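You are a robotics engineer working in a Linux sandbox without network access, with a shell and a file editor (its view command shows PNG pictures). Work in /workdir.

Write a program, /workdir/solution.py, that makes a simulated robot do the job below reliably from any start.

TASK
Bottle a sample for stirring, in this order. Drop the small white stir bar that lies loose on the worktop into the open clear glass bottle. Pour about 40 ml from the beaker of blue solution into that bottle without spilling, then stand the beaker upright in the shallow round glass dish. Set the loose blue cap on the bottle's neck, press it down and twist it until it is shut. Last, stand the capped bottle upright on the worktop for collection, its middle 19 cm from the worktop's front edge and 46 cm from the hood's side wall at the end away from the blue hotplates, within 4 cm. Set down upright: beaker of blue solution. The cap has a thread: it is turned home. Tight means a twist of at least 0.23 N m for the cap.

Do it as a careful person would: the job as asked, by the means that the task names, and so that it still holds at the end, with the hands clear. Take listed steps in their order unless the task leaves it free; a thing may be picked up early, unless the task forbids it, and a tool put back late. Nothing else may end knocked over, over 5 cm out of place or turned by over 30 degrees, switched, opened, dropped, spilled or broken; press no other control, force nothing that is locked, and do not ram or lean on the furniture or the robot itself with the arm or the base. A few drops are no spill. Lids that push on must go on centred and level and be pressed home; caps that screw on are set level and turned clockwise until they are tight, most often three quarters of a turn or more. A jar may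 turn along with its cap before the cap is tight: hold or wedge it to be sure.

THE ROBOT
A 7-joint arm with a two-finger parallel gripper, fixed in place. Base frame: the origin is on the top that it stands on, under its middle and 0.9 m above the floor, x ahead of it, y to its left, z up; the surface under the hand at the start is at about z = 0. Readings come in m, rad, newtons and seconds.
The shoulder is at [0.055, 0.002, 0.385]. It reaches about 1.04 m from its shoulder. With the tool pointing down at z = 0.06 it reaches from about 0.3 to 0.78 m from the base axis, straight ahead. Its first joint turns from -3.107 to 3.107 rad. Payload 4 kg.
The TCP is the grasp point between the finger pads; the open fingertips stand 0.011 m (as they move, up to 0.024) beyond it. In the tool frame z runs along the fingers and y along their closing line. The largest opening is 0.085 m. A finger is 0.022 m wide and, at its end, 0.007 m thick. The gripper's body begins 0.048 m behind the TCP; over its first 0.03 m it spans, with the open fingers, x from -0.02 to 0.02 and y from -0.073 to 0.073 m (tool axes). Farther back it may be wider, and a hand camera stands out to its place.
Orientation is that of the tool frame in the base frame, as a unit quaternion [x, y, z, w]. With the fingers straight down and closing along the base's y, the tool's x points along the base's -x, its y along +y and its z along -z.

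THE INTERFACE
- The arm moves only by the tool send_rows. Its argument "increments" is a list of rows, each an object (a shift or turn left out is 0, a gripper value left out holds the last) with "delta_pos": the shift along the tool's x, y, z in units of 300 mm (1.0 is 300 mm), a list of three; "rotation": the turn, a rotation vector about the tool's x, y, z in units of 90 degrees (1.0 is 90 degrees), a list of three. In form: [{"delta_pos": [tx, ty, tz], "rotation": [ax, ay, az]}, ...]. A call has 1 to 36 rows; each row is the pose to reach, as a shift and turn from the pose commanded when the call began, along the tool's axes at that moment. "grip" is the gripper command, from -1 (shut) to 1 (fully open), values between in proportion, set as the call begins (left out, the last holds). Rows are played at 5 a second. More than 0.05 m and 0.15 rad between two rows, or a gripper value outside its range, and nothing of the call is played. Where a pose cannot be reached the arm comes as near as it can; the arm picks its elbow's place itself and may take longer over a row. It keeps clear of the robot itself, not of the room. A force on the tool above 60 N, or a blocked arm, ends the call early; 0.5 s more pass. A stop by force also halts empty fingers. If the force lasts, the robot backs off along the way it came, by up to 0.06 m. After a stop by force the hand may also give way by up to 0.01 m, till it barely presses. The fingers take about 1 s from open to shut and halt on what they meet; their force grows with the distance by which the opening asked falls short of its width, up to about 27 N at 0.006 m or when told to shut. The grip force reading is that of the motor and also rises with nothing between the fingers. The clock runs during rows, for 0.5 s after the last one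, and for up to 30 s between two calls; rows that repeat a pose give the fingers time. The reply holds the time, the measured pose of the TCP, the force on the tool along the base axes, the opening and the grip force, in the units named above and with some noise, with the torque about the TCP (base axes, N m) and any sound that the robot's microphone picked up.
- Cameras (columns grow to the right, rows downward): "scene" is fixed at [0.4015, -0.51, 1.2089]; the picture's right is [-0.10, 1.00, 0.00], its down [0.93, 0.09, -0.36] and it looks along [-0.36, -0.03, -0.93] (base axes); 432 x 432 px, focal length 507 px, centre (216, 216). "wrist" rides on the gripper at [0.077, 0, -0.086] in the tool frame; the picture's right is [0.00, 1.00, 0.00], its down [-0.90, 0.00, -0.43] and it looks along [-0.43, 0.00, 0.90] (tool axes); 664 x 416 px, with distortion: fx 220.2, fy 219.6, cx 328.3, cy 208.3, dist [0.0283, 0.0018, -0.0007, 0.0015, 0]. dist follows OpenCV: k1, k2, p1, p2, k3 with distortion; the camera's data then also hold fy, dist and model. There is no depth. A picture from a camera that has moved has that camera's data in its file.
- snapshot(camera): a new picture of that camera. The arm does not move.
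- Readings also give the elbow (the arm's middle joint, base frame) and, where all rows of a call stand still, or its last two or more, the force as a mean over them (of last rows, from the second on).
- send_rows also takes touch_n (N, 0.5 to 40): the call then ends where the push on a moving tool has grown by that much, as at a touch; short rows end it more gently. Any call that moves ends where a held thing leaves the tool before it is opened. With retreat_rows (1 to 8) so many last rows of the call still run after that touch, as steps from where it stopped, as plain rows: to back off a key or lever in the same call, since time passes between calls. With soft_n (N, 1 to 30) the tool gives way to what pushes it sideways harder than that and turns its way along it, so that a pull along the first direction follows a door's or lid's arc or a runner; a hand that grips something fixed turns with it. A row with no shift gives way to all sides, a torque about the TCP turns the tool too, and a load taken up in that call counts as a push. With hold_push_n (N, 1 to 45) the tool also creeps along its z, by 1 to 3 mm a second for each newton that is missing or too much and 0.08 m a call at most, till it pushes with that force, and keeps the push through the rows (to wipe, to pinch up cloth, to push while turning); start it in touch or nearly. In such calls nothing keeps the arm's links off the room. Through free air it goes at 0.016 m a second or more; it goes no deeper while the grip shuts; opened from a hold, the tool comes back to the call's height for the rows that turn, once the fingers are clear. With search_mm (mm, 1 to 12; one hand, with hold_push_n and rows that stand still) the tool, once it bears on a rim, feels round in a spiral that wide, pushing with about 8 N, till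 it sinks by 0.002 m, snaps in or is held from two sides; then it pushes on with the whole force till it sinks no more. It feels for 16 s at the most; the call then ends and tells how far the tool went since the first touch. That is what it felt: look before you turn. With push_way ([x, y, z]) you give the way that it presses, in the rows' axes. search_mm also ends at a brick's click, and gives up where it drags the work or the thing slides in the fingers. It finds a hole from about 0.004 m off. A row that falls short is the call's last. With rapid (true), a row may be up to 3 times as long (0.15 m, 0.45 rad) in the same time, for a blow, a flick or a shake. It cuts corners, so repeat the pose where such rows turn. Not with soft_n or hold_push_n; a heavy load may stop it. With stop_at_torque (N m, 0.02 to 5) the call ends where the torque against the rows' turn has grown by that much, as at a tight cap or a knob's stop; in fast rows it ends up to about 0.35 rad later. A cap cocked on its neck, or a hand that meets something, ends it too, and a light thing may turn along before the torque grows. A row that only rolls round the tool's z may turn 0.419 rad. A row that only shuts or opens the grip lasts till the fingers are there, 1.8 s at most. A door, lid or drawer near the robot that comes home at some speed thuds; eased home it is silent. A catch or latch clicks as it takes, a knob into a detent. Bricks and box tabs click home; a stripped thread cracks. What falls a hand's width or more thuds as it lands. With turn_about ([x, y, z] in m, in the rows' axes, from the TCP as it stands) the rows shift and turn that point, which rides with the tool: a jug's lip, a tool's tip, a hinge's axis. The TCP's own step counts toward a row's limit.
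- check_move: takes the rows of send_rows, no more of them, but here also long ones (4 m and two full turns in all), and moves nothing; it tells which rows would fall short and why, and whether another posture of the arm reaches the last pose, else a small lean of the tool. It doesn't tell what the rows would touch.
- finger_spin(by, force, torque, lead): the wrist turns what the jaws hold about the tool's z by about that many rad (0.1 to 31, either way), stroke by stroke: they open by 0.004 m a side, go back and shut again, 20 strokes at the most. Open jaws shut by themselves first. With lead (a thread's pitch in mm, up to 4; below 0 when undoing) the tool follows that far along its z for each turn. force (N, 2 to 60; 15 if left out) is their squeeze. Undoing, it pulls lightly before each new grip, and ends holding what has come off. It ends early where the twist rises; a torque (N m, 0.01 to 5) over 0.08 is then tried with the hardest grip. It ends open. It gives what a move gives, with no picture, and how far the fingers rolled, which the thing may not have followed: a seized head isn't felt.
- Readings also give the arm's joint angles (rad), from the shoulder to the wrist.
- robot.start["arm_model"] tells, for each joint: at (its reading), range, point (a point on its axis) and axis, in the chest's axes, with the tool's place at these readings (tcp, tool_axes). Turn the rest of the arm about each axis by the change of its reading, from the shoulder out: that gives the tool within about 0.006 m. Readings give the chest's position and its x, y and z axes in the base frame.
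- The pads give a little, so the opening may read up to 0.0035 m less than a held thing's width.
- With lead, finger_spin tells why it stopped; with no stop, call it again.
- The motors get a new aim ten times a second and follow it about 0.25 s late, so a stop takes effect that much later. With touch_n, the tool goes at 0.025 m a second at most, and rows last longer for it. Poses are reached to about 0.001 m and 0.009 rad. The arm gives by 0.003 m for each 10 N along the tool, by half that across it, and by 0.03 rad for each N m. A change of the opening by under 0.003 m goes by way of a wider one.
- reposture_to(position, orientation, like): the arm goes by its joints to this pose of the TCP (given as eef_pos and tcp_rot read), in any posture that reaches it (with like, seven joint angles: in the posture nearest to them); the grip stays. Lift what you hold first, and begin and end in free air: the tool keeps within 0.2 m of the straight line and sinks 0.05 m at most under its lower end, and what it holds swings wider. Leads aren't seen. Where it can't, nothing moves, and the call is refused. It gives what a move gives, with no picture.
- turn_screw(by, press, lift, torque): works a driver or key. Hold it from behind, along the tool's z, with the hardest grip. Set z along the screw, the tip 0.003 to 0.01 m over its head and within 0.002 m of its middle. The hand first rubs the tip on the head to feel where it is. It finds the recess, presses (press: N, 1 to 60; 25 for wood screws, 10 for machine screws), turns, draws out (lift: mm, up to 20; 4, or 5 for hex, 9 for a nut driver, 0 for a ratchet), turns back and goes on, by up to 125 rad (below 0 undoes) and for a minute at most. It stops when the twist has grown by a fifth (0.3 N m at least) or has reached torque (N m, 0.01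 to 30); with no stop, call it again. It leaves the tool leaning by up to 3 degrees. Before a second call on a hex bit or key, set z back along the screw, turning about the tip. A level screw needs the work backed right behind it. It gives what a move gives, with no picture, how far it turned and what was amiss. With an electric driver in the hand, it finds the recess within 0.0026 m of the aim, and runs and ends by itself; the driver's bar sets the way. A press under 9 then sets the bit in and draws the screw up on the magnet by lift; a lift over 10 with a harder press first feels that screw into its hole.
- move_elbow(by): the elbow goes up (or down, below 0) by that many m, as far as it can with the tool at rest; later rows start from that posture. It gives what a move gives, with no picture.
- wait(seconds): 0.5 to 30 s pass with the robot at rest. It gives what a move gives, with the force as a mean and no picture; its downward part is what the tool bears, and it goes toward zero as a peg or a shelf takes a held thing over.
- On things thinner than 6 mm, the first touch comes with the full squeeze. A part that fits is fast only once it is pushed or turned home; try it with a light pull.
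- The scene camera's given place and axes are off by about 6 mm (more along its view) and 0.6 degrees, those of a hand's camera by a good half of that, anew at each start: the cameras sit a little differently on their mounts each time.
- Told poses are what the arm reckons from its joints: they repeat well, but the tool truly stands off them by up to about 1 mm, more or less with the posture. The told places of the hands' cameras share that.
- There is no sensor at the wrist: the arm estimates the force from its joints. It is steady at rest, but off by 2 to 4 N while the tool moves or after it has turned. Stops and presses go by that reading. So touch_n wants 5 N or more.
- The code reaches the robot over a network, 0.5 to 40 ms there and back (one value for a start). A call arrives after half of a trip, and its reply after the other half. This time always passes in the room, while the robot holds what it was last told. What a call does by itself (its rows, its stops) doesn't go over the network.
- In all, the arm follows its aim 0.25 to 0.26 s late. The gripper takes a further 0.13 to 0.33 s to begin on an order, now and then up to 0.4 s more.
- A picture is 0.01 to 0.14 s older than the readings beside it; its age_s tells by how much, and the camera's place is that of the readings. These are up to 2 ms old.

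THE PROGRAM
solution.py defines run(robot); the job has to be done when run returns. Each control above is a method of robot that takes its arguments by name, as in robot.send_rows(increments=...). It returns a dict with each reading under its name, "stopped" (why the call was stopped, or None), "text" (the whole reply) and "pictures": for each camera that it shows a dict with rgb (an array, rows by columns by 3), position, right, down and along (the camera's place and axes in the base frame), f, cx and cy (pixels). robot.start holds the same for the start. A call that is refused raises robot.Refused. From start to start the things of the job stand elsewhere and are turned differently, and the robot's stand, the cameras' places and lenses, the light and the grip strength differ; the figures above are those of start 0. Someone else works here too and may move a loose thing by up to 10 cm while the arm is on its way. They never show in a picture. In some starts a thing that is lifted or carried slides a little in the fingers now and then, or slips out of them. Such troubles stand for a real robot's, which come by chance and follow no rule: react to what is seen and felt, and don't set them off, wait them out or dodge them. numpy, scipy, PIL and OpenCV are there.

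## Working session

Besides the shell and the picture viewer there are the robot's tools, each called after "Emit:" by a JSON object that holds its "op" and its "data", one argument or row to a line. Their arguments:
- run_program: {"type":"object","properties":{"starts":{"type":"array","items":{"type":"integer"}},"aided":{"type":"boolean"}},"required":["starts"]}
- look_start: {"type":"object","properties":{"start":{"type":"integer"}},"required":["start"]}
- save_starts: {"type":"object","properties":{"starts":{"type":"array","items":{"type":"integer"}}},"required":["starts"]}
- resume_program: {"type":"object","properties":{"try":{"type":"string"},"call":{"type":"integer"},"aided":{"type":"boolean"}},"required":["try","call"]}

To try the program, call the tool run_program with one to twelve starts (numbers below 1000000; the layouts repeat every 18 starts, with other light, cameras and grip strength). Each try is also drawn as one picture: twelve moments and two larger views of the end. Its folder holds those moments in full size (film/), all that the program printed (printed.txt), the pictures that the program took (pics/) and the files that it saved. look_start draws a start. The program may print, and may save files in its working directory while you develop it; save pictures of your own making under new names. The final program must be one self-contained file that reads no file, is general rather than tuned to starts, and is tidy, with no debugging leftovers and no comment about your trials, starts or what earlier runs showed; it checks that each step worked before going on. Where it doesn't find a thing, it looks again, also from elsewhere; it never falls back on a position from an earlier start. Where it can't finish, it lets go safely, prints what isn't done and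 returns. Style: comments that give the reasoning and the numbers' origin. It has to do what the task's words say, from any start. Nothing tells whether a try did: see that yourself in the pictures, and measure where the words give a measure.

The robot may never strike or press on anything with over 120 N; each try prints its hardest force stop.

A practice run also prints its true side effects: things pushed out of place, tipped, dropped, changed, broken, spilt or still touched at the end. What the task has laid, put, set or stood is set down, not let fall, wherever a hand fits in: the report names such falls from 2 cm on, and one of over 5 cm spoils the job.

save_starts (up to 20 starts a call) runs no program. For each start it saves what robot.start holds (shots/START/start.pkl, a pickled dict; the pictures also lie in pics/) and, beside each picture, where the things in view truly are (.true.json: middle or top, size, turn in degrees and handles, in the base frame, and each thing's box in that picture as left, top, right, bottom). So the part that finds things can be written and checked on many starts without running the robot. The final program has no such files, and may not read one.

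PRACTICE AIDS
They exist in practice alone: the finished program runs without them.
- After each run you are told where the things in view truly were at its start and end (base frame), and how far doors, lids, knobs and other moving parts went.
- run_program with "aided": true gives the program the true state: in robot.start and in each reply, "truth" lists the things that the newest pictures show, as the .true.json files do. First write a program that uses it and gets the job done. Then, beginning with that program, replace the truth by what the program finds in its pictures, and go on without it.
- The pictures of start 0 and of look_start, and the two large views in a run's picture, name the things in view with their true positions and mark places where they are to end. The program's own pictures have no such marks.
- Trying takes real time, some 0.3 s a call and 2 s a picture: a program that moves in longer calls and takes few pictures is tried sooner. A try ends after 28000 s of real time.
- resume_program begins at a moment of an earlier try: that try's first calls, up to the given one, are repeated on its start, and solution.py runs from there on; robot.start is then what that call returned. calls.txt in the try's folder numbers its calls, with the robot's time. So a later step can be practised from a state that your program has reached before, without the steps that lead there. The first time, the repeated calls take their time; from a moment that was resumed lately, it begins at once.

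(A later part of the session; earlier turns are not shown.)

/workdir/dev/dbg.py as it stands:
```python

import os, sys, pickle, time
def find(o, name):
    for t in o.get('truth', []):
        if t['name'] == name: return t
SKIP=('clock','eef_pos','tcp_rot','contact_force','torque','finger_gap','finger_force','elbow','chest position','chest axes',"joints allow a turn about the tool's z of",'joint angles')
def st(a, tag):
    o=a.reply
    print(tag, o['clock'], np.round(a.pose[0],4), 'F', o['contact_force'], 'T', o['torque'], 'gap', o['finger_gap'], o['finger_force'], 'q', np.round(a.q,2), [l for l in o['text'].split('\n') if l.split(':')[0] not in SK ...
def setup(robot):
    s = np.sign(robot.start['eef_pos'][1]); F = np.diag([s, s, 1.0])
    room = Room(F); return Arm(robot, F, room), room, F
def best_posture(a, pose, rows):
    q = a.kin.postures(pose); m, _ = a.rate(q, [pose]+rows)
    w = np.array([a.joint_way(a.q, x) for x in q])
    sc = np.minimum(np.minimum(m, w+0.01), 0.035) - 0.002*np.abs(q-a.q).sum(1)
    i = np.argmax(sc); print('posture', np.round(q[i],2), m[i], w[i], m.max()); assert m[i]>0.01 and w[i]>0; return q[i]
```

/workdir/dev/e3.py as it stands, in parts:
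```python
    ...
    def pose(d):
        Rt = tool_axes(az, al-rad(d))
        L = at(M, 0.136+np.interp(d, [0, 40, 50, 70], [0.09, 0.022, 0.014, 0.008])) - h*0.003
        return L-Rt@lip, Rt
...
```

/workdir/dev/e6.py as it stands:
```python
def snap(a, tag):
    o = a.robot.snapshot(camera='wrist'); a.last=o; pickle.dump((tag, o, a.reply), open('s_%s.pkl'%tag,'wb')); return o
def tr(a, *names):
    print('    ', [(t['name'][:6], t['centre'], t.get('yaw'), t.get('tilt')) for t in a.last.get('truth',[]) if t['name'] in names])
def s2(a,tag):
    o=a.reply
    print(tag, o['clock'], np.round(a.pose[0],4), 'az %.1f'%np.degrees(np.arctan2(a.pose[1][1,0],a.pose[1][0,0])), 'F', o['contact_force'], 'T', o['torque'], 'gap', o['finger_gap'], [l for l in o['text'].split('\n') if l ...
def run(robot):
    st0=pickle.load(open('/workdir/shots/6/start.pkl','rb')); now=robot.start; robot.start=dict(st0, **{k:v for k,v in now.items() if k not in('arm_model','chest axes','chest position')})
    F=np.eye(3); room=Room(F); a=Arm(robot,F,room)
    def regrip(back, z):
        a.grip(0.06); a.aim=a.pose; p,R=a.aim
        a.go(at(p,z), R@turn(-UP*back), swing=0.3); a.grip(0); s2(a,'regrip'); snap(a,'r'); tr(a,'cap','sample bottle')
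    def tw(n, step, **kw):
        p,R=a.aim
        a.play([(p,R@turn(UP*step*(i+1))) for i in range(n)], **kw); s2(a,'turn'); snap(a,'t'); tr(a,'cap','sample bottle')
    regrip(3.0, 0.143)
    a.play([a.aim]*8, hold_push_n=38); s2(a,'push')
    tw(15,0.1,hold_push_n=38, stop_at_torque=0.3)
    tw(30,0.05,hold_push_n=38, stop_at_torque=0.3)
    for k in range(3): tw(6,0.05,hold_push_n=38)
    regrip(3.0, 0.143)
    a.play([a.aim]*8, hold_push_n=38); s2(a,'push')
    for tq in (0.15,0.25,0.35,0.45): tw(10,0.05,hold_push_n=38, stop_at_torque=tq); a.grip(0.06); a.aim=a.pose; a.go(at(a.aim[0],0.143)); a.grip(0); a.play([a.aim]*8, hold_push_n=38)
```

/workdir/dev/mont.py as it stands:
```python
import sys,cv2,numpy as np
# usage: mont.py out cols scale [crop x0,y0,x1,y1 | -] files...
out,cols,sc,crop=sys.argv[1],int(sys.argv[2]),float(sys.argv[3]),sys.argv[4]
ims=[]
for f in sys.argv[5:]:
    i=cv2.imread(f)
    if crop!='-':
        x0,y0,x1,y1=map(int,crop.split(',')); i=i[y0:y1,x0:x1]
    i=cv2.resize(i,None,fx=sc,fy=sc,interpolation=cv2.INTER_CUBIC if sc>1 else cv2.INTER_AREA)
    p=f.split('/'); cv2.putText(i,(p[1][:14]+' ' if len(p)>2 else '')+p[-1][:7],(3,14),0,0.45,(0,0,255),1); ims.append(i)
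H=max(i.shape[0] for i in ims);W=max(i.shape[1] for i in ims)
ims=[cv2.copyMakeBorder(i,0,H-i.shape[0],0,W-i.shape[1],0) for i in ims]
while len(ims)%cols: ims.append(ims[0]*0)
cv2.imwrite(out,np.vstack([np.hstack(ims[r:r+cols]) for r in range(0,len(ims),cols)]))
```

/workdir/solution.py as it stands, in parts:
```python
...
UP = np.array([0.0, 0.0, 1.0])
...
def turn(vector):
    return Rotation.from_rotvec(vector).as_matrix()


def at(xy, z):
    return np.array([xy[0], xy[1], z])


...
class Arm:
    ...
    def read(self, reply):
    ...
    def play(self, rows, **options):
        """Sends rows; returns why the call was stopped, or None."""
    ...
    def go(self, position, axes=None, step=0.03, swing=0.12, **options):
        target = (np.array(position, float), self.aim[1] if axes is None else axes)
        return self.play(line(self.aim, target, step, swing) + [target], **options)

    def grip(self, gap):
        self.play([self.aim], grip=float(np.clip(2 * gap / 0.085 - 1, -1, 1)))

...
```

Emit:
{"op": "resume_program", "data": {
  "try": "009_start6",
  "call": 49,
  "aided": true
}}

```text
start 6: the program ran to its end; ended at 152 s after 44 calls; force stops 0; side effects: none; picture: runs/011_start6/film.png
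truly, at the start (base frame, m): long stir bar middle [-0.037, 0.408, 0.005], turned 81.0 degrees; sample bottle middle [0.031, 0.496, 0.068], turned 170.0 degrees; beaker of blue solution middle [0.058, 0.72, 0.038], turned -73.0 degrees; glass dish middle [-0.041, 0.772, 0.007], turned 178.0 degrees; hood worktop front top [0.015, 0.41, 0.0], turned -90.0 degrees; conical flask middle [0.21, 0.38, 0.073], turned -90.0 degrees; lab beaker middle [0.21, 0.26, 0.048], turned -50.0 degrees
truly, at the end (base frame, m): sample bottle middle [-0.005, 0.415, 0.068], turned 142.0 degrees; beaker of blue solution middle [0.058, 0.72, 0.038], turned -73.0 degrees; glass dish middle [-0.041, 0.772, 0.007], turned 178.0 degrees; cap middle [-0.005, 0.415, 0.131], turned 37.0 degrees; conical flask middle [0.21, 0.38, 0.073], turned -90.0 degrees; teaspoon middle [0.18, 0.75, 0.007], turned -85.0 degrees; lab beaker middle [0.21, 0.26, 0.048], turned -50.0 degrees; cork ring middle [0.335, 0.52, 0.015], turned -90.0 degrees; small funnel middle [0.33, 0.38, 0.048], turned -90.0 degrees; water valve middle [-0.193, 0.37, -0.148], turned to 0.0 degrees (shut 0.0, open 180.0); sponge middle [0.325, 0.635, 0.016]; jar lid middle [0.31, 0.775, 0.09], turned -90.0 degrees; salt jar middle [0.31, 0.775, 0.047], turned -90.0 degrees; digital scale tare button middle [0.174, 0.865, 0.019], slid to -0.0 (shut 0.0, open 0.002); nitrogen valve middle [-0.193, 0.21, -0.148], turned to 0.0 degrees (shut 0.0, open 180.0); digital probe thermometer middle [0.402, 0.261, 0.007], turned -90.0 degrees
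truly, parts that move: water valve turns from 0 (shut) to 180 (open) degrees: 0 at the start, 0 to 0 on the way, 0 at the end; digital scale tare button slides from 0 (shut) to 2 (open) mm: -0 at the start, -0 to -0 on the way, -0 at the end; nitrogen valve turns from 0 (shut) to 180 (open) degrees: 0 at the start, 0 to 0 on the way, 0 at the end
, 109.0, 0)]
push 93.8 [0.0294 0.4963 0.1271] az -168.9 F [3.8, -7.8, 31.8] T [-0.13, 0.17, -0.06] gap 0.0459 ['mean force: [2.84, -7.44, 28.69]']
turn 95.2 [0.028  0.4984 0.126 ] az 179.4 F [0.4, -2.2, 0.3] T [0.13, 0.09, -0.2] gap 0.0456 ['stopped in row 3: the torque grew by the amount asked; the commanded pose is now the measured one']
     [('sample', [0.029, 0.499, 0.068], 165.0, 0), ('cap', [0.029, 0.499, 0.132], 101.0, 0)]
turn 97.0 [0.0253 0.503  0.1259] az 165.2 F [0.3, -1.1, 0.4] T [-0.03, 0.26, -0.16] gap 0.0456 ['stopped in row 6: the torque grew by the amount asked; the commanded pose is now the measured one']
     [('sample', [0.026, 0.503, 0.068], 151.0, 0), ('cap', [0.026, 0.503, 0.132], 87.0, 0)]
turn 98.8 [0.0225 0.5078 0.1259] az 148.9 F [-1.1, -4.4, 36.0] T [-0.43, 0.03, 0.26] gap 0.0456 []
     [('sample', [0.023, 0.508, 0.068], 135.0, 0), ('cap', [0.023, 0.508, 0.132], 70.0, 0)]
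turn 100.5 [0.0228 0.5091 0.1258] az 131.4 F [1.1, -4.1, 41.3] T [-0.37, 0.39, 0.24] gap 0.0456 []
     [('sample', [0.024, 0.509, 0.068], 117.0, 0), ('cap', [0.023, 0.509, 0.132], 53.0, 0)]
turn 102.4 [0.023  0.5092 0.1258] az 114.3 F [0.3, -0.7, 35.5] T [-0.31, 0.53, 0.08] gap 0.0456 []
     [('sample', [0.024, 0.509, 0.068], 100.0, 0), ('cap', [0.023, 0.509, 0.132], 36.0, 0)]
regrip 109.4 [0.0252 0.5034 0.1221] az -74.7 F [0.0, 0.9, -2.3] T [-0.18, -0.17, 0.22] gap 0.0 ['mean force: [-0.31, 0.41, -1.59]']
     [('sample', [0.03, 0.465, 0.068], 153.0, 0), ('cap', [0.03, 0.465, 0.132], 89.0, 0)]
push 111.6 [0.0258 0.503  0.0741] az -74.7 F [-0.4, 0.2, -2.3] T [-0.12, -0.28, 0.23] gap 0.0 ['mean force: [0.39, 0.56, -2.43]']
turn 113.0 [0.0256 0.503  0.0539] az -81.2 F [1.1, -0.5, -1.0] T [-0.03, 0.04, 0.36] gap 0.0 ['stopped in row 3: the torque grew by the amount asked; the commanded pose is now the measured one']
     [('sample', [0.031, 0.456, 0.068], 152.0, 0), ('cap', [0.031, 0.456, 0.132], 88.0, 0)]
turn 123.6 [0.0257 0.5061 0.0531] az -109.7 F [4.1, -3.7, 37.8] T [-1.68, 0.59, 0.35] gap 0.0 []
     [('sample', [0.026, 0.457, 0.07], 153.0, 4), ('cap', [0.022, 0.46, 0.133], 72.0, 4)]
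turn 134.4 [0.0268 0.5072 0.047 ] az -138.3 F [5.5, 5.1, 34.9] T [-1.28, 0.89, 0.22] gap 0.0 []
     [('sample', [0.017, 0.451, 0.07], 149.0, 7), ('cap', [0.012, 0.456, 0.133], 46.0, 7)]
turn 144.5 [0.0211 0.4938 0.0237] az -166.8 F [2.1, -3.0, 15.7] T [0.05, 0.13, 0.07] gap 0.0 []
     [('sample', [-0.005, 0.418, 0.068], 147.0, 0), ('cap', [-0.005, 0.418, 0.131], 42.0, 0)]
```

```bash
cd /workdir && head -8 runs/011_start6/printed.txt
```

```text
regrip 91.7 [0.0295 0.4956 0.1322] az -168.6 F [0.8, 0.6, -0.8] T [0.05, 0.16, -0.02] gap 0.0464 ['mean force: [0.76, 0.53, -0.59]']
     [('sample', [0.03, 0.496, 0.068], 171.0, 0), ('cap', [0.03, 0.496, 0.132], 109.0, 0)]
push 93.8 [0.0294 0.4963 0.1271] az -168.9 F [3.8, -7.8, 31.8] T [-0.13, 0.17, -0.06] gap 0.0459 ['mean force: [2.84, -7.44, 28.69]']
turn 95.2 [0.028  0.4984 0.126 ] az 179.4 F [0.4, -2.2, 0.3] T [0.13, 0.09, -0.2] gap 0.0456 ['stopped in row 3: the torque grew by the amount asked; the commanded pose is now the measured one']
     [('sample', [0.029, 0.499, 0.068], 165.0, 0), ('cap', [0.029, 0.499, 0.132], 101.0, 0)]
turn 97.0 [0.0253 0.503  0.1259] az 165.2 F [0.3, -1.1, 0.4] T [-0.03, 0.26, -0.16] gap 0.0456 ['stopped in row 6: the torque grew by the amount asked; the commanded pose is now the measured one']
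     [('sample', [0.026, 0.503, 0.068], 151.0, 0), ('cap', [0.026, 0.503, 0.132], 87.0, 0)]
turn 98.8 [0.0225 0.5078 0.1259] az 148.9 F [-1.1, -4.4, 36.0] T [-0.43, 0.03, 0.26] gap 0.0456 []
```

```bash
cd /workdir && python3 - <<'E'
s=open('dev/e6.py').read()
s=s[:s.index("    regrip(3.0, 0.143)")]+'''    s2(a,'start')
    a.grip(0.06); s2(a,'open')
    a.play([a.aim]); s2(a,'zero')
    a.play([a.aim]*3); s2(a,'zero')
    a.aim=a.pose; a.go(at(a.pose[0],0.143)); s2(a,'up')
    a.aim=a.pose; a.go(at(a.pose[0],0.143), a.aim[1]@turn(-UP*3.0), swing=0.3); s2(a,'back')
    a.aim=a.pose; a.go(at(a.pose[0],0.143)); s2(a,'up')
    a.grip(0); s2(a,'grip')
    a.play([a.aim]*8, hold_push_n=30); s2(a,'push')
    for k in range(7): tw(4,0.1,hold_push_n=30)
    a.grip(0.06); s2(a,'open')
    a.play([a.aim]); s2(a,'zero')
'''
open('dev/e6.py','w').write(s)
E
cat src/p*.py dev/dbg.py dev/e6.py > solution.py
```

```text
(no output)
```

Emit:
{"op": "resume_program", "data": {
  "try": "009_start6",
  "call": 49,
  "aided": true
}}

```text
start 6: the program ran to its end; ended at 110 s after 24 calls; force stops 0; side effects: none; picture: runs/012_start6/film.png
truly, at the start (base frame, m): long stir bar middle [-0.037, 0.408, 0.005], turned 81.0 degrees; sample bottle middle [0.031, 0.496, 0.068], turned 170.0 degrees; beaker of blue solution middle [0.058, 0.72, 0.038], turned -73.0 degrees; glass dish middle [-0.041, 0.772, 0.007], turned 178.0 degrees; hood worktop front top [0.015, 0.41, 0.0], turned -90.0 degrees; conical flask middle [0.21, 0.38, 0.073], turned -90.0 degrees; lab beaker middle [0.21, 0.26, 0.048], turned -50.0 degrees
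truly, at the end (base frame, m): sample bottle middle [0.03, 0.496, 0.068], turned 169.0 degrees; beaker of blue solution middle [0.058, 0.72, 0.038], turned -73.0 degrees; glass dish middle [-0.041, 0.772, 0.007], turned 178.0 degrees; hood worktop front top [0.015, 0.41, 0.0], turned -90.0 degrees; cap middle [0.03, 0.496, 0.13], turned -51.0 degrees; conical flask middle [0.21, 0.38, 0.073], turned -90.0 degrees; lab beaker middle [0.21, 0.26, 0.048], turned -50.0 degrees; cork ring middle [0.335, 0.52, 0.015], turned -90.0 degrees; small funnel middle [0.33, 0.38, 0.048], turned -90.0 degrees; sponge middle [0.325, 0.635, 0.016]; water valve middle [-0.193, 0.37, -0.148], turned to 0.0 degrees (shut 0.0, open 180.0); jar lid middle [0.31, 0.775, 0.09], turned -90.0 degrees; beaker of water middle [0.21, 0.15, 0.048], turned -90.0 degrees; salt jar middle [0.31, 0.775, 0.047], turned -90.0 degrees
truly, parts that move: water valve turns from 0 (shut) to 180 (open) degrees: 0 at the start, 0 to 0 on the way, 0 at the end
19.5 F [-0.2, -0.2, -0.3] T [0.36, 0.43, -0.4] gap 0.0599 ['mean force: [-0.15, -0.64, -0.25]']
zero 87.5 [0.0306 0.4961 0.1443] az 19.5 F [-0.1, 0.3, -0.2] T [0.31, 0.45, -0.39] gap 0.0599 ['mean force: [-0.06, 0.04, -0.27]']
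zero 88.7 [0.0306 0.4961 0.1442] az 19.5 F [-0.2, 0.1, -0.4] T [0.31, 0.42, -0.4] gap 0.0599 ['mean force: [-0.24, 0.08, -0.36]']
up 89.6 [0.0294 0.4949 0.1327] az 19.5 F [-0.4, 0.2, 0.4] T [0.27, 0.36, -0.32] gap 0.0599 []
back 92.6 [0.0292 0.4955 0.1423] az -168.7 F [0.5, -0.3, -2.4] T [-0.01, 0.28, -0.03] gap 0.0599 []
up 93.5 [0.0298 0.4948 0.1434] az -168.7 F [0.8, -0.4, -2.1] T [0.04, 0.31, -0.04] gap 0.0599 []
grip 95.4 [0.0297 0.4951 0.1435] az -168.4 F [0.6, 0.5, -2.4] T [0.04, 0.2, -0.12] gap 0.0464 ['mean force: [0.75, 0.27, -2.36]']
push 97.5 [0.0294 0.4962 0.1433] az -168.4 F [1.6, -6.3, 28.9] T [-0.37, -0.06, -0.08] gap 0.0464 ['mean force: [1.33, -5.95, 24.54]']
turn 98.8 [0.0291 0.4966 0.1429] az 168.7 F [1.6, -6.7, 29.8] T [-0.28, 0.04, -0.01] gap 0.0464 []
     [('sample', [0.03, 0.497, 0.068], 170.0, 0), ('cap', [0.03, 0.497, 0.131], 87.0, 0)]
turn 100.2 [0.0292 0.4967 0.1426] az 145.7 F [2.7, -5.6, 28.6] T [-0.1, 0.37, 0.02] gap 0.0464 []
     [('sample', [0.03, 0.497, 0.068], 170.0, 0), ('cap', [0.03, 0.497, 0.131], 64.0, 0)]
turn 101.6 [0.0292 0.4974 0.1424] az 122.8 F [1.7, -5.3, 32.9] T [-0.32, 0.53, -0.15] gap 0.0464 []
     [('sample', [0.03, 0.497, 0.068], 170.0, 0), ('cap', [0.03, 0.497, 0.131], 41.0, 0)]
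turn 103.1 [0.0295 0.4978 0.1422] az 99.8 F [0.7, -5.9, 28.9] T [0.14, 0.39, -0.22] gap 0.0464 []
     [('sample', [0.03, 0.497, 0.068], 170.0, 0), ('cap', [0.03, 0.497, 0.131], 18.0, 0)]
turn 104.4 [0.0296 0.4975 0.1418] az 76.9 F [1.3, -5.0, 28.7] T [0.03, 0.18, -0.2] gap 0.0464 []
     [('sample', [0.03, 0.497, 0.068], 170.0, 0), ('cap', [0.03, 0.497, 0.13], -5.0, 0)]
turn 105.7 [0.0298 0.4975 0.1415] az 54.3 F [1.5, -4.1, 28.5] T [-0.19, 0.41, -0.24] gap 0.0464 []
     [('sample', [0.03, 0.497, 0.068], 169.0, 0), ('cap', [0.03, 0.497, 0.13], -28.0, 0)]
turn 107.1 [0.0301 0.4975 0.1409] az 30.9 F [1.6, -5.0, 30.3] T [-0.07, 0.43, -0.26] gap 0.0464 []
     [('sample', [0.03, 0.497, 0.068], 169.0, 0), ('cap', [0.03, 0.497, 0.13], -51.0, 0)]
open 109.2 [0.0304 0.4965 0.1412] az 30.9 F [-0.3, -0.7, -0.1] T [0.32, 0.42, -0.42] gap 0.0605 ['mean force: [-0.26, -0.86, -0.01]']
zero 109.9 [0.0304 0.4965 0.1412] az 30.9 F [-0.4, -0.8, -0.5] T [0.33, 0.42, -0.41] gap 0.0605 ['mean force: [-0.42, -0.71, -0.38]']
```

```bash
cd /workdir && head -12 runs/012_start6/printed.txt
```

```text
start 84.9 [0.0306 0.4969 0.1442] az 19.5 F [0.4, -2.6, 19.4] T [-0.22, 0.17, -0.27] gap 0.0467 []
open 86.8 [0.0306 0.4961 0.1442] az 19.5 F [-0.2, -0.2, -0.3] T [0.36, 0.43, -0.4] gap 0.0599 ['mean force: [-0.15, -0.64, -0.25]']
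zero 87.5 [0.0306 0.4961 0.1443] az 19.5 F [-0.1, 0.3, -0.2] T [0.31, 0.45, -0.39] gap 0.0599 ['mean force: [-0.06, 0.04, -0.27]']
zero 88.7 [0.0306 0.4961 0.1442] az 19.5 F [-0.2, 0.1, -0.4] T [0.31, 0.42, -0.4] gap 0.0599 ['mean force: [-0.24, 0.08, -0.36]']
up 89.6 [0.0294 0.4949 0.1327] az 19.5 F [-0.4, 0.2, 0.4] T [0.27, 0.36, -0.32] gap 0.0599 []
back 92.6 [0.0292 0.4955 0.1423] az -168.7 F [0.5, -0.3, -2.4] T [-0.01, 0.28, -0.03] gap 0.0599 []
up 93.5 [0.0298 0.4948 0.1434] az -168.7 F [0.8, -0.4, -2.1] T [0.04, 0.31, -0.04] gap 0.0599 []
grip 95.4 [0.0297 0.4951 0.1435] az -168.4 F [0.6, 0.5, -2.4] T [0.04, 0.2, -0.12] gap 0.0464 ['mean force: [0.75, 0.27, -2.36]']
push 97.5 [0.0294 0.4962 0.1433] az -168.4 F [1.6, -6.3, 28.9] T [-0.37, -0.06, -0.08] gap 0.0464 ['mean force: [1.33, -5.95, 24.54]']
turn 98.8 [0.0291 0.4966 0.1429] az 168.7 F [1.6, -6.7, 29.8] T [-0.28, 0.04, -0.01] gap 0.0464 []
     [('sample', [0.03, 0.497, 0.068], 170.0, 0), ('cap', [0.03, 0.497, 0.131], 87.0, 0)]
turn 100.2 [0.0292 0.4967 0.1426] az 145.7 F [2.7, -5.6, 28.6] T [-0.1, 0.37, 0.02] gap 0.0464 []
```

```bash
cd /workdir && python3 - <<'E'
s=open('dev/e6.py').read()
s=s[:s.index("    s2(a,'start')")]+'''    def regrip(back, z):
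        a.grip(0.06); a.go(a.aim[0]+UP*0.012); a.aim=a.pose; p,R=a.aim
        a.go(at(p,z), R@turn(-UP*back), swing=0.3); a.grip(0); s2(a,'regrip'); snap(a,'r'); tr(a,'cap','sample bottle')
    regrip(3.0,0.143)
    a.play([a.aim]*8, hold_push_n=30); s2(a,'push')
    tw(27,0.1,hold_push_n=30)
    regrip(3.0,0.141)
    a.play([a.aim]*8, hold_push_n=30); s2(a,'push')
    for k in range(14): tw(4,0.05,hold_push_n=30)
'''
open('dev/e6.py','w').write(s)
E
cat src/p*.py dev/dbg.py dev/e6.py > solution.py
```

```text
(no output)
```

Emit:
{"op": "resume_program", "data": {
  "try": "009_start6",
  "call": 49,
  "aided": true
}}

```text
start 6: the program ran to its end; ended at 130 s after 42 calls; force stops 0; side effects: bottle clear/cap is still touched; picture: runs/013_start6/film.png
truly, at the start (base frame, m): long stir bar middle [-0.037, 0.408, 0.005], turned 81.0 degrees; sample bottle middle [0.031, 0.496, 0.068], turned 170.0 degrees; beaker of blue solution middle [0.058, 0.72, 0.038], turned -73.0 degrees; glass dish middle [-0.041, 0.772, 0.007], turned 178.0 degrees; hood worktop front top [0.015, 0.41, 0.0], turned -90.0 degrees; conical flask middle [0.21, 0.38, 0.073], turned -90.0 degrees; lab beaker middle [0.21, 0.26, 0.048], turned -50.0 degrees
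truly, at the end (base frame, m): sample bottle middle [0.03, 0.502, 0.068], turned 118.0 degrees; beaker of blue solution middle [0.058, 0.72, 0.038], turned -73.0 degrees; glass dish middle [-0.041, 0.772, 0.007], turned 178.0 degrees; hood worktop front top [0.015, 0.41, 0.0], turned -90.0 degrees; cap middle [0.03, 0.502, 0.129], turned 155.0 degrees; conical flask middle [0.21, 0.38, 0.073], turned -90.0 degrees; lab beaker middle [0.21, 0.26, 0.048], turned -50.0 degrees; cork ring middle [0.335, 0.52, 0.015], turned -90.0 degrees; small funnel middle [0.33, 0.38, 0.048], turned -90.0 degrees; sponge middle [0.325, 0.635, 0.016]; water valve middle [-0.193, 0.37, -0.148], turned to 0.0 degrees (shut 0.0, open 180.0); jar lid middle [0.31, 0.775, 0.09], turned -90.0 degrees; salt jar middle [0.31, 0.775, 0.047], turned -90.0 degrees; beaker of water middle [0.21, 0.15, 0.048], turned -90.0 degrees; digital probe thermometer middle [0.402, 0.261, 0.007], turned -90.0 degrees
truly, parts that move: water valve turns from 0 (shut) to 180 (open) degrees: 0 at the start, 0 to 0 on the way, 0 at the end; digital scale tare button slides from 0 (shut) to 2 (open) mm: -0 at the start, -0 to -0 on the way, -0 at the end
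.0, 0)]
turn 113.6 [0.029  0.4964 0.141 ] az -174.0 F [1.9, -8.9, 28.0] T [-0.19, 0.3, -0.05] gap 0.0459 []
     [('sample', [0.029, 0.496, 0.068], 169.0, 0), ('cap', [0.029, 0.497, 0.13], -67.0, 0)]
turn 114.9 [0.0288 0.4966 0.1408] az 174.6 F [2.3, -7.0, 30.3] T [-0.45, 0.34, -0.1] gap 0.0459 []
     [('sample', [0.029, 0.497, 0.068], 169.0, 0), ('cap', [0.029, 0.497, 0.13], -79.0, 0)]
turn 116.3 [0.0291 0.4965 0.1403] az 163.0 F [2.2, -4.9, 29.7] T [-0.49, 0.43, -0.07] gap 0.0459 []
     [('sample', [0.029, 0.497, 0.068], 169.0, 0), ('cap', [0.029, 0.497, 0.129], -91.0, 0)]
turn 117.7 [0.0291 0.4966 0.1402] az 151.5 F [1.6, -5.4, 28.0] T [-0.16, 0.52, -0.06] gap 0.0459 []
     [('sample', [0.029, 0.497, 0.068], 169.0, 0), ('cap', [0.029, 0.497, 0.129], -102.0, 0)]
turn 119.0 [0.0291 0.4967 0.14  ] az 140.2 F [1.6, -6.5, 30.9] T [-0.09, 0.44, -0.15] gap 0.0459 []
     [('sample', [0.029, 0.497, 0.068], 169.0, 0), ('cap', [0.029, 0.497, 0.129], -113.0, 0)]
turn 120.4 [0.0288 0.497  0.1398] az 128.5 F [0.3, -5.1, 32.4] T [-0.39, 0.12, -0.23] gap 0.0459 []
     [('sample', [0.029, 0.497, 0.068], 168.0, 0), ('cap', [0.029, 0.497, 0.129], -125.0, 0)]
turn 121.7 [0.0288 0.4972 0.1398] az 117.3 F [-1.6, -5.6, 28.8] T [0.06, 0.08, -0.15] gap 0.0459 []
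     [('sample', [0.029, 0.497, 0.068], 168.0, 0), ('cap', [0.029, 0.498, 0.129], -136.0, 0)]
turn 123.0 [0.0278 0.4978 0.1395] az 105.9 F [1.3, -4.6, 29.7] T [0.06, 0.65, -0.12] gap 0.0459 []
     [('sample', [0.028, 0.498, 0.068], 165.0, 0), ('cap', [0.028, 0.498, 0.129], -148.0, 0)]
turn 124.4 [0.0273 0.4996 0.1396] az 94.9 F [-2.1, -2.6, 30.3] T [0.21, 0.2, 0.17] gap 0.0459 []
     [('sample', [0.027, 0.5, 0.068], 160.0, 0), ('cap', [0.027, 0.5, 0.129], -159.0, 0)]
turn 125.7 [0.029  0.5011 0.1394] az 83.1 F [-1.1, -0.5, 29.3] T [0.34, 0.18, -0.02] gap 0.0459 []
     [('sample', [0.029, 0.501, 0.068], 150.0, 0), ('cap', [0.029, 0.501, 0.129], -171.0, 0)]
turn 127.0 [0.03   0.5004 0.1393] az 71.8 F [0.7, -0.9, 29.3] T [0.06, 0.28, -0.05] gap 0.0459 []
     [('sample', [0.03, 0.501, 0.068], 141.0, 0), ('cap', [0.03, 0.501, 0.129], 178.0, 0)]
turn 128.4 [0.0296 0.5009 0.1393] az 60.2 F [1.3, 1.1, 28.0] T [-0.07, 0.39, -0.09] gap 0.0459 []
     [('sample', [0.03, 0.501, 0.068], 129.0, 0), ('cap', [0.03, 0.501, 0.129], 166.0, 0)]
turn 129.7 [0.0296 0.5014 0.1395] az 48.9 F [0.6, -1.3, 29.8] T [0.26, 0.28, -0.04] gap 0.0459 []
     [('sample', [0.03, 0.502, 0.068], 118.0, 0), ('cap', [0.03, 0.502, 0.129], 155.0, 0)]
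```

```bash
cd /workdir && head -14 runs/013_start6/printed.txt
```

```text
regrip 92.3 [0.0295 0.4956 0.143 ] az -168.6 F [0.9, 0.5, -1.0] T [0.01, 0.23, 0.03] gap 0.0464 ['mean force: [0.97, 0.43, -0.86]']
     [('sample', [0.03, 0.496, 0.068], 171.0, 0), ('cap', [0.03, 0.496, 0.132], 109.0, 0)]
push 94.5 [0.0291 0.4962 0.1427] az -168.5 F [2.4, -7.2, 29.3] T [-0.22, 0.15, 0.01] gap 0.0464 ['mean force: [2.22, -6.42, 24.83]']
turn 100.4 [0.0304 0.4975 0.1407] az 37.0 F [1.7, -6.4, 30.1] T [-0.06, 0.3, -0.3] gap 0.0464 []
     [('sample', [0.03, 0.497, 0.068], 170.0, 0), ('cap', [0.03, 0.497, 0.13], -45.0, 0)]
regrip 108.8 [0.0297 0.4954 0.1413] az -151.4 F [0.0, 0.1, -2.9] T [0.11, 0.17, 0.0] gap 0.0459 ['mean force: [0.14, 0.07, -2.76]']
     [('sample', [0.03, 0.496, 0.068], 170.0, 0), ('cap', [0.03, 0.495, 0.13], -45.0, 0)]
push 110.9 [0.0292 0.4961 0.1412] az -151.4 F [2.0, -8.8, 30.7] T [-0.17, -0.01, 0.05] gap 0.0459 ['mean force: [1.88, -7.35, 24.48]']
turn 112.2 [0.0291 0.4963 0.1411] az -162.5 F [2.7, -8.8, 29.7] T [-0.2, 0.28, 0.11] gap 0.0459 []
     [('sample', [0.03, 0.496, 0.068], 169.0, 0), ('cap', [0.029, 0.497, 0.13], -56.0, 0)]
turn 113.6 [0.029  0.4964 0.141 ] az -174.0 F [1.9, -8.9, 28.0] T [-0.19, 0.3, -0.05] gap 0.0459 []
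     [('sample', [0.029, 0.496, 0.068], 169.0, 0), ('cap', [0.029, 0.497, 0.13], -67.0, 0)]
turn 114.9 [0.0288 0.4966 0.1408] az 174.6 F [2.3, -7.0, 30.3] T [-0.45, 0.34, -0.1] gap 0.0459 []
     [('sample', [0.029, 0.497, 0.068], 169.0, 0), ('cap', [0.029, 0.497, 0.13], -79.0, 0)]
```

```bash
cd /workdir && grep -n "" runs/013_start6/calls.txt | tail -3; python3 - <<'E'
s=open('dev/e6.py').read()
s=s[:s.index("    regrip(3.0,0.143)")]+'''    for push in (20,30,37,44,44):
        regrip(1.0,0.140)
        a.play([a.aim]*10, hold_push_n=push)
        tw(12,0.05,hold_push_n=push)
        z=[a.read(robot.wait(seconds=0.5))['torque'][2] for k in range(4)]
        a.grip(0.06); z0=[a.read(robot.wait(seconds=0.5))['torque'][2] for k in range(2)]
        print('push',push,z,z0)
'''
open('dev/e6.py','w').write(s)
E
cat src/p*.py dev/dbg.py dev/e6.py > solution.py
```

```text
89:89 128.4 s snapshot
90:90 129.7 s send_rows
91:91 129.7 s snapshot
```

Emit:
{"op": "resume_program", "data": {
  "try": "013_start6",
  "call": 78,
  "aided": true
}}

```text
start 6: the program crashed; ended at 181 s after 48 calls; force stops 0; side effects: bottle clear is still touched; picture: runs/014_start6/film.png
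truly, at the start (base frame, m): long stir bar middle [-0.037, 0.408, 0.005], turned 81.0 degrees; sample bottle middle [0.031, 0.496, 0.068], turned 170.0 degrees; beaker of blue solution middle [0.058, 0.72, 0.038], turned -73.0 degrees; glass dish middle [-0.041, 0.772, 0.007], turned 178.0 degrees; hood worktop front top [0.015, 0.41, 0.0], turned -90.0 degrees; conical flask middle [0.21, 0.38, 0.073], turned -90.0 degrees; lab beaker middle [0.21, 0.26, 0.048], turned -50.0 degrees
truly, at the end (base frame, m): sample bottle middle [0.031, 0.5, 0.068], turned 91.0 degrees; beaker of blue solution middle [0.058, 0.72, 0.038], turned -73.0 degrees; glass dish middle [-0.041, 0.772, 0.007], turned 178.0 degrees; hood worktop front top [0.015, 0.41, 0.0], turned -90.0 degrees; cap middle [0.031, 0.5, 0.129], turned 127.0 degrees; conical flask middle [0.21, 0.38, 0.073], turned -90.0 degrees; teaspoon middle [0.18, 0.75, 0.007], turned -85.0 degrees; lab beaker middle [0.21, 0.26, 0.048], turned -50.0 degrees; cork ring middle [0.335, 0.52, 0.015], turned -90.0 degrees; small funnel middle [0.33, 0.38, 0.048], turned -90.0 degrees; sponge middle [0.325, 0.635, 0.016]; water valve middle [-0.193, 0.37, -0.148], turned to 0.0 degrees (shut 0.0, open 180.0); jar lid middle [0.31, 0.775, 0.09], turned -90.0 degrees; beaker of water middle [0.21, 0.15, 0.048], turned -90.0 degrees; salt jar middle [0.31, 0.775, 0.047], turned -90.0 degrees; digital scale tare button middle [0.174, 0.865, 0.019], slid to -0.0 (shut 0.0, open 0.002)
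truly, parts that move: water valve turns from 0 (shut) to 180 (open) degrees: 0 at the start, 0 to 0 on the way, 0 at the end; digital scale tare button slides from 0 (shut) to 2 (open) mm: -0 at the start, -0 to -0 on the way, -0 at the end
['mean force: [0.53, -0.16, -0.43]']
     [('sample', [0.029, 0.496, 0.068], 168.0, 0), ('cap', [0.029, 0.496, 0.129], -136.0, 0)]
turn 133.9 [0.0288 0.4973 0.1403] az 140.3 F [1.2, -2.4, 20.7] T [-0.3, 0.21, 0.11] gap 0.0459 []
     [('sample', [0.029, 0.498, 0.068], 146.0, 0), ('cap', [0.029, 0.498, 0.129], -171.0, 0)]
push 20 [0.03, -0.01, -0.04, -0.05] [-0.05, -0.02]
regrip 146.6 [0.0296 0.4959 0.1405] az -162.9 F [0.5, 0.1, -2.0] T [0.05, 0.16, -0.04] gap 0.0464 ['mean force: [1.04, 0.09, -2.3]']
     [('sample', [0.029, 0.496, 0.068], 146.0, 0), ('cap', [0.029, 0.496, 0.129], -171.0, 0)]
turn 152.0 [0.0285 0.4999 0.1399] az 163.6 F [0.1, -1.3, 32.4] T [-0.19, 0.32, 0.26] gap 0.0464 []
     [('sample', [0.028, 0.501, 0.068], 119.0, 0), ('cap', [0.028, 0.5, 0.129], 155.0, 0)]
push 30 [0.16, 0.07, 0.05, 0.01] [0.01, -0.03]
regrip 165.6 [0.0298 0.4953 0.1401] az -139.9 F [0.0, 0.1, -0.7] T [0.02, 0.01, 0.14] gap 0.0467 ['mean force: [0.1, 0.04, -1.22]']
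     [('sample', [0.03, 0.498, 0.069], 118.0, 1), ('cap', [0.031, 0.497, 0.129], 155.0, 1)]
turn 171.0 [0.0299 0.5005 0.1258] az -173.5 F [3.1, -0.7, 36.3] T [-0.51, 0.02, 0.4] gap 0.0467 []
     [('sample', [0.031, 0.501, 0.068], 92.0, 0), ('cap', [0.031, 0.501, 0.129], 128.0, 0)]
push 37 [0.26, 0.18, 0.17, 0.05] [-0.02, 0.01]
Traceback (most recent call last):
  File "solution.py", line 725, in run
    regrip(1.0,0.140)
    ~~~~~~^^^^^^^^^^^
  File "solution.py", line 723, in regrip
    a.go(at(p,z), R@turn(-UP*back), swing=0.3); a.grip(0); s2(a,'regrip'); snap(a,'r'); tr(a,'cap','sample bottle')
    ~~~~^^^^^^^^^^^^^^^^^^^^^^^^^^^^^^^^^^^^^^
  File "solution.py", line 259, in go
    return self.play(line(self.aim, target, step, swing) + [target], **options)
           ~~~~~~~~~^^^^^^^^^^^^^^^^^^^^^^^^^^^^^^^^^^^^^^^^^^^^^^^^^^^^^^^^^^^
  File "solution.py", line 251, in play
    stopped = self.read(self.robot.send_rows(increments=increments, **options))['stopped']
                        ~~~~~~~~~~~~~~~~~~~~^^^^^^^^^^^^^^^^^^^^^^^^^^^^^^^^^^
Refused: row 1 steps farther than a row can; nothing moved
```

```bash
cd /workdir && head -10 runs/014_start6/printed.txt
```

```text
regrip 128.4 [0.0298 0.4955 0.1406] az 174.5 F [0.6, 0.0, -0.5] T [0.16, 0.13, -0.12] gap 0.0459 ['mean force: [0.53, -0.16, -0.43]']
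     [('sample', [0.029, 0.496, 0.068], 168.0, 0), ('cap', [0.029, 0.496, 0.129], -136.0, 0)]
turn 133.9 [0.0288 0.4973 0.1403] az 140.3 F [1.2, -2.4, 20.7] T [-0.3, 0.21, 0.11] gap 0.0459 []
     [('sample', [0.029, 0.498, 0.068], 146.0, 0), ('cap', [0.029, 0.498, 0.129], -171.0, 0)]
push 20 [0.03, -0.01, -0.04, -0.05] [-0.05, -0.02]
regrip 146.6 [0.0296 0.4959 0.1405] az -162.9 F [0.5, 0.1, -2.0] T [0.05, 0.16, -0.04] gap 0.0464 ['mean force: [1.04, 0.09, -2.3]']
     [('sample', [0.029, 0.496, 0.068], 146.0, 0), ('cap', [0.029, 0.496, 0.129], -171.0, 0)]
turn 152.0 [0.0285 0.4999 0.1399] az 163.6 F [0.1, -1.3, 32.4] T [-0.19, 0.32, 0.26] gap 0.0464 []
     [('sample', [0.028, 0.501, 0.068], 119.0, 0), ('cap', [0.028, 0.5, 0.129], 155.0, 0)]
push 30 [0.16, 0.07, 0.05, 0.01] [0.01, -0.03]
```

```bash
cd /workdir && ls runs/006_start6/ runs/006_start6/pics | tr '\n' ' '; cat dev/measure*.py | head -80; python3 dev/mont.py view/a.png 2 1.3 - $(ls runs/006_start6/pics/*wrist.png | tail -2) runs/009_start6/pics/036_wrist.png $(ls runs/006_start6/pics/*wrist.png | sed -n '3p')
```

```text
runs/006_start6/: calls.txt film film.png pics printed.txt s_40.pkl s_44.pkl s_48.pkl s_52.pkl s_56.pkl s_60.pkl s_64.pkl s_68.pkl s_at.pkl s_back.pkl s_down.pkl s_grip.pkl s_left.pkl s_lift.pkl s_over.pkl s_pre.pkl s_top.pkl s_wait.pkl solution.py  runs/006_start6/pics: 000_scene.json 000_scene.png 000_wrist.json 000_wrist.png 004_wrist.json 004_wrist.png 006_wrist.json 006_wrist.png 009_wrist.json 009_wrist.png 011_wrist.json 011_wrist.png 014_wrist.json 014_wrist.png 016_wrist.json 016_wrist.png 019_wrist.json 019_wrist.png 021_wrist.json 021_wrist.png 023_wrist.json 023_wrist.png 026_wrist.json 026_wrist.png 028_wrist.json 028_wrist.png 030_wrist.json 030_wrist.png 033_wrist.json 033_wrist.png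 035_wrist.json 035_wrist.png 039_wrist.json 039_wrist.png 045_wrist.json 045_wrist.png 048_wrist.json 048_wrist.png 052_wrist.json 052_wrist.png exec(open('/workdir/dev/off.py').read())
def circle_pts(c,r,ang,axes=np.eye(3)):
    return c+r[...,None]*(np.cos(ang)[...,None]*axes[:,0]+np.sin(ang)[...,None]*axes[:,1])
def trace(v,c,r,w,band):
    px=np.linalg.norm(c-v.camera()[0])/220; w=max(w,1.6*px); st=px/3
    ang=np.linspace(0,2*np.pi,90,endpoint=False); off=np.arange(-band-2*w,band+2*w,st)
    P=circle_pts(c,(r+off)[None,:]+0*ang[:,None],ang[:,None]+0*off)
    g=v.sample(v.grey,P); ok=v.sees(P).all(1)
    g=ndimage.uniform_filter1d(g,max(1,int(round(w/st))),axis=1); k=int(round(1.1*w/st))
    s=np.minimum(np.roll(g,k,1),np.roll(g,-k,1))-g; s[:,np.abs(off)>band]=-1
    i=s.argmax(1); a=np.arange(len(ang)); best=s[a,i]
    wgt=np.clip(s-0.5*best[:,None],0,None)*(np.abs(off-off[i][:,None])<w); o=(wgt*off).sum(1)/(wgt.sum(1)+1e-9)
    ok&=best>0.04
    return v.rays(v.project(circle_pts(c,r+o[ok],ang[ok]))) if ok.sum()>35 else None, np.median(best[ok]) if ok.any() else 0
import sys
for n in (5,14,15,3,7,12):
    V,T,F,m=load(f'/workdir/runs/007_start{n}/survey.pkl')
    names=['sample bottle','beaker of blue solution','glass dish','conical flask']
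    X=np.array([[*T[k]['centre'][:2],T[k]['foot_top_z'][1],r] for k,r in zip(names,(0.0175,0.027,0.043,0.017))]); X0=X.copy()
    for band in (0.007,0.003,0.002):
        obs=[(v,j)+trace(v,X[j,:3],X[j,3],(0.003,0.002,0.001,0.002)[j],band) for v in V for j in range(4)]; obs=[o for o in obs if o[2] is not None]
        def res(x):
            Y=x[6:].reshape(4,4); out=[x[:3]/0.003,x[3:6]/0.006,(Y-X0).ravel()/0.02]
            for v,j,rays,_ in obs:
                p=v.onto(rays,Y[j,:3],mount=x[:6]); out.append((np.linalg.norm(p-Y[j,:3],axis=1)-Y[j,3])/0.0005)
            return np.concatenate(out)
        s=optimize.least_squares(res,np.r_[m,X.ravel()],loss='soft_l1',x_scale=0.001); m[:]=s.x[:6]; X=s.x[6:].reshape(4,4)
    print(n,'mount',m*1000,'rms',np.median(np.abs(s.fun))*0.5)
    for j in range(4): print('   ',names[j][:8],(X[j,:3]-X0[j,:3])*1000,X[j,2:]*1000,np.array([o[3] for o in obs if o[1]==j]).round(2))
exec(open('/workdir/dev/measure.py').read().split('import sys\nfor n')[0])
def calib(V,T,m):
    names=['sample bottle','beaker of blue solution','glass dish']
    X=np.array([[*T[k]['centre'][:2],T[k]['foot_top_z'][1]+0.001,r] for k,r in zip(names,(0.017,0.027,0.043))]); X0=X.copy()
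    for band in (0.007,0.003,0.002):
        obs=[(v,j)+trace(v,X[j,:3],X[j,3],(0.003,0.002,0.001)[j],band) for v in V for j in range(3)]; obs=[o for o in obs if o[2] is not None]
        def res(x):
            Y=x[6:].reshape(3,4); out=[x[:3]/0.003,x[3:6]/0.006,(Y-X0).ravel()/0.02]
            for v,j,rays,_ in obs:
                p=v.onto(rays,Y[j,:3],mount=x[:6]); out.append((np.linalg.norm(p-Y[j,:3],axis=1)-Y[j,3])/0.0005)
            return np.concatenate(out)
        s=optimize.least_squares(res,np.r_[m,X.ravel()],loss='soft_l1',x_scale=0.001); m[:]=s.x[:6]; X=s.x[6:].reshape(3,4)
    return X
def blue(v): return np.log(v.rgb[...,2]/v.rgb[...,0])
def outline(v,c,thr):
    b=blue(v); b=b-np.median(b[:200,200:460]); M=(b>thr).astype(np.uint8); n,lab=cv2.connectedComponents(M); u=v.project(c).round().astype(int)
    if not(0<=u[0]<664 and 0<=u[1]<416) or lab[u[1],u[0]]==0: return None
    M=cv2.resize(b*cv2.dilate((lab==lab[u[1],u[0]]).astype(np.uint8),np.ones((3,3))),None,fx=4,fy=4,interpolation=cv2.INTER_LINEAR)>thr
    C=max(cv2.findContours(M.astype(np.uint8),cv2.RETR_EXTERNAL,cv2.CHAIN_APPROX_NONE)[0],key=len)[::4,0]/4-0.375
    ok=v.open[C[:,1].round().astype(int).clip(0,415),C[:,0].round().astype(int).clip(0,663)]>0
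    return v.rays(C[ok]) if ok.mean()>0.9 else None, np.median(b[lab==lab[u[1],u[0]]])
def sil(v,rays,xy,r,z0,z1):
    a=v.onto(rays,UP*z0)[:,:2]-xy; b=v.onto(rays,UP*z1)[:,:2]-xy; d=b-a; t=np.clip(-(a*d).sum(1)/(d*d).sum(1),0,1)
    return np.linalg.norm(a+t[:,None]*d,axis=1)-r
if __name__=='__main__':
  for n in (5,14,15,3,7,12):
    V,T,F,m=load(f'/workdir/runs/007_start{n}/survey.pkl'); X=calib(V,T,m)
    for name,z1,thr in (('cap',0.026,0.35),('beaker of blue solution',0.043,0.45)):
        c=T[name]['centre']; O=[(v,outline(v,at(c,z1*0.8),thr)) for v in V]; O=[(v,o) for v,o in O if o and o[0] is not None]
        s=optimize.least_squares(lambda x:np.concatenate([sil(v,o[0],x[:2],*x[2:]) for v,o in O])/0.0005,[c[0],c[1],0.024,0.002,z1],loss='cauchy',x_scale=0.001)
        print(n,name[:6],(s.x[:2]-c[:2])*1000,s.x[2:]*1000,np.median(np.abs(s.fun))*0.5,np.round([o[1] for v,o in O],2))
```

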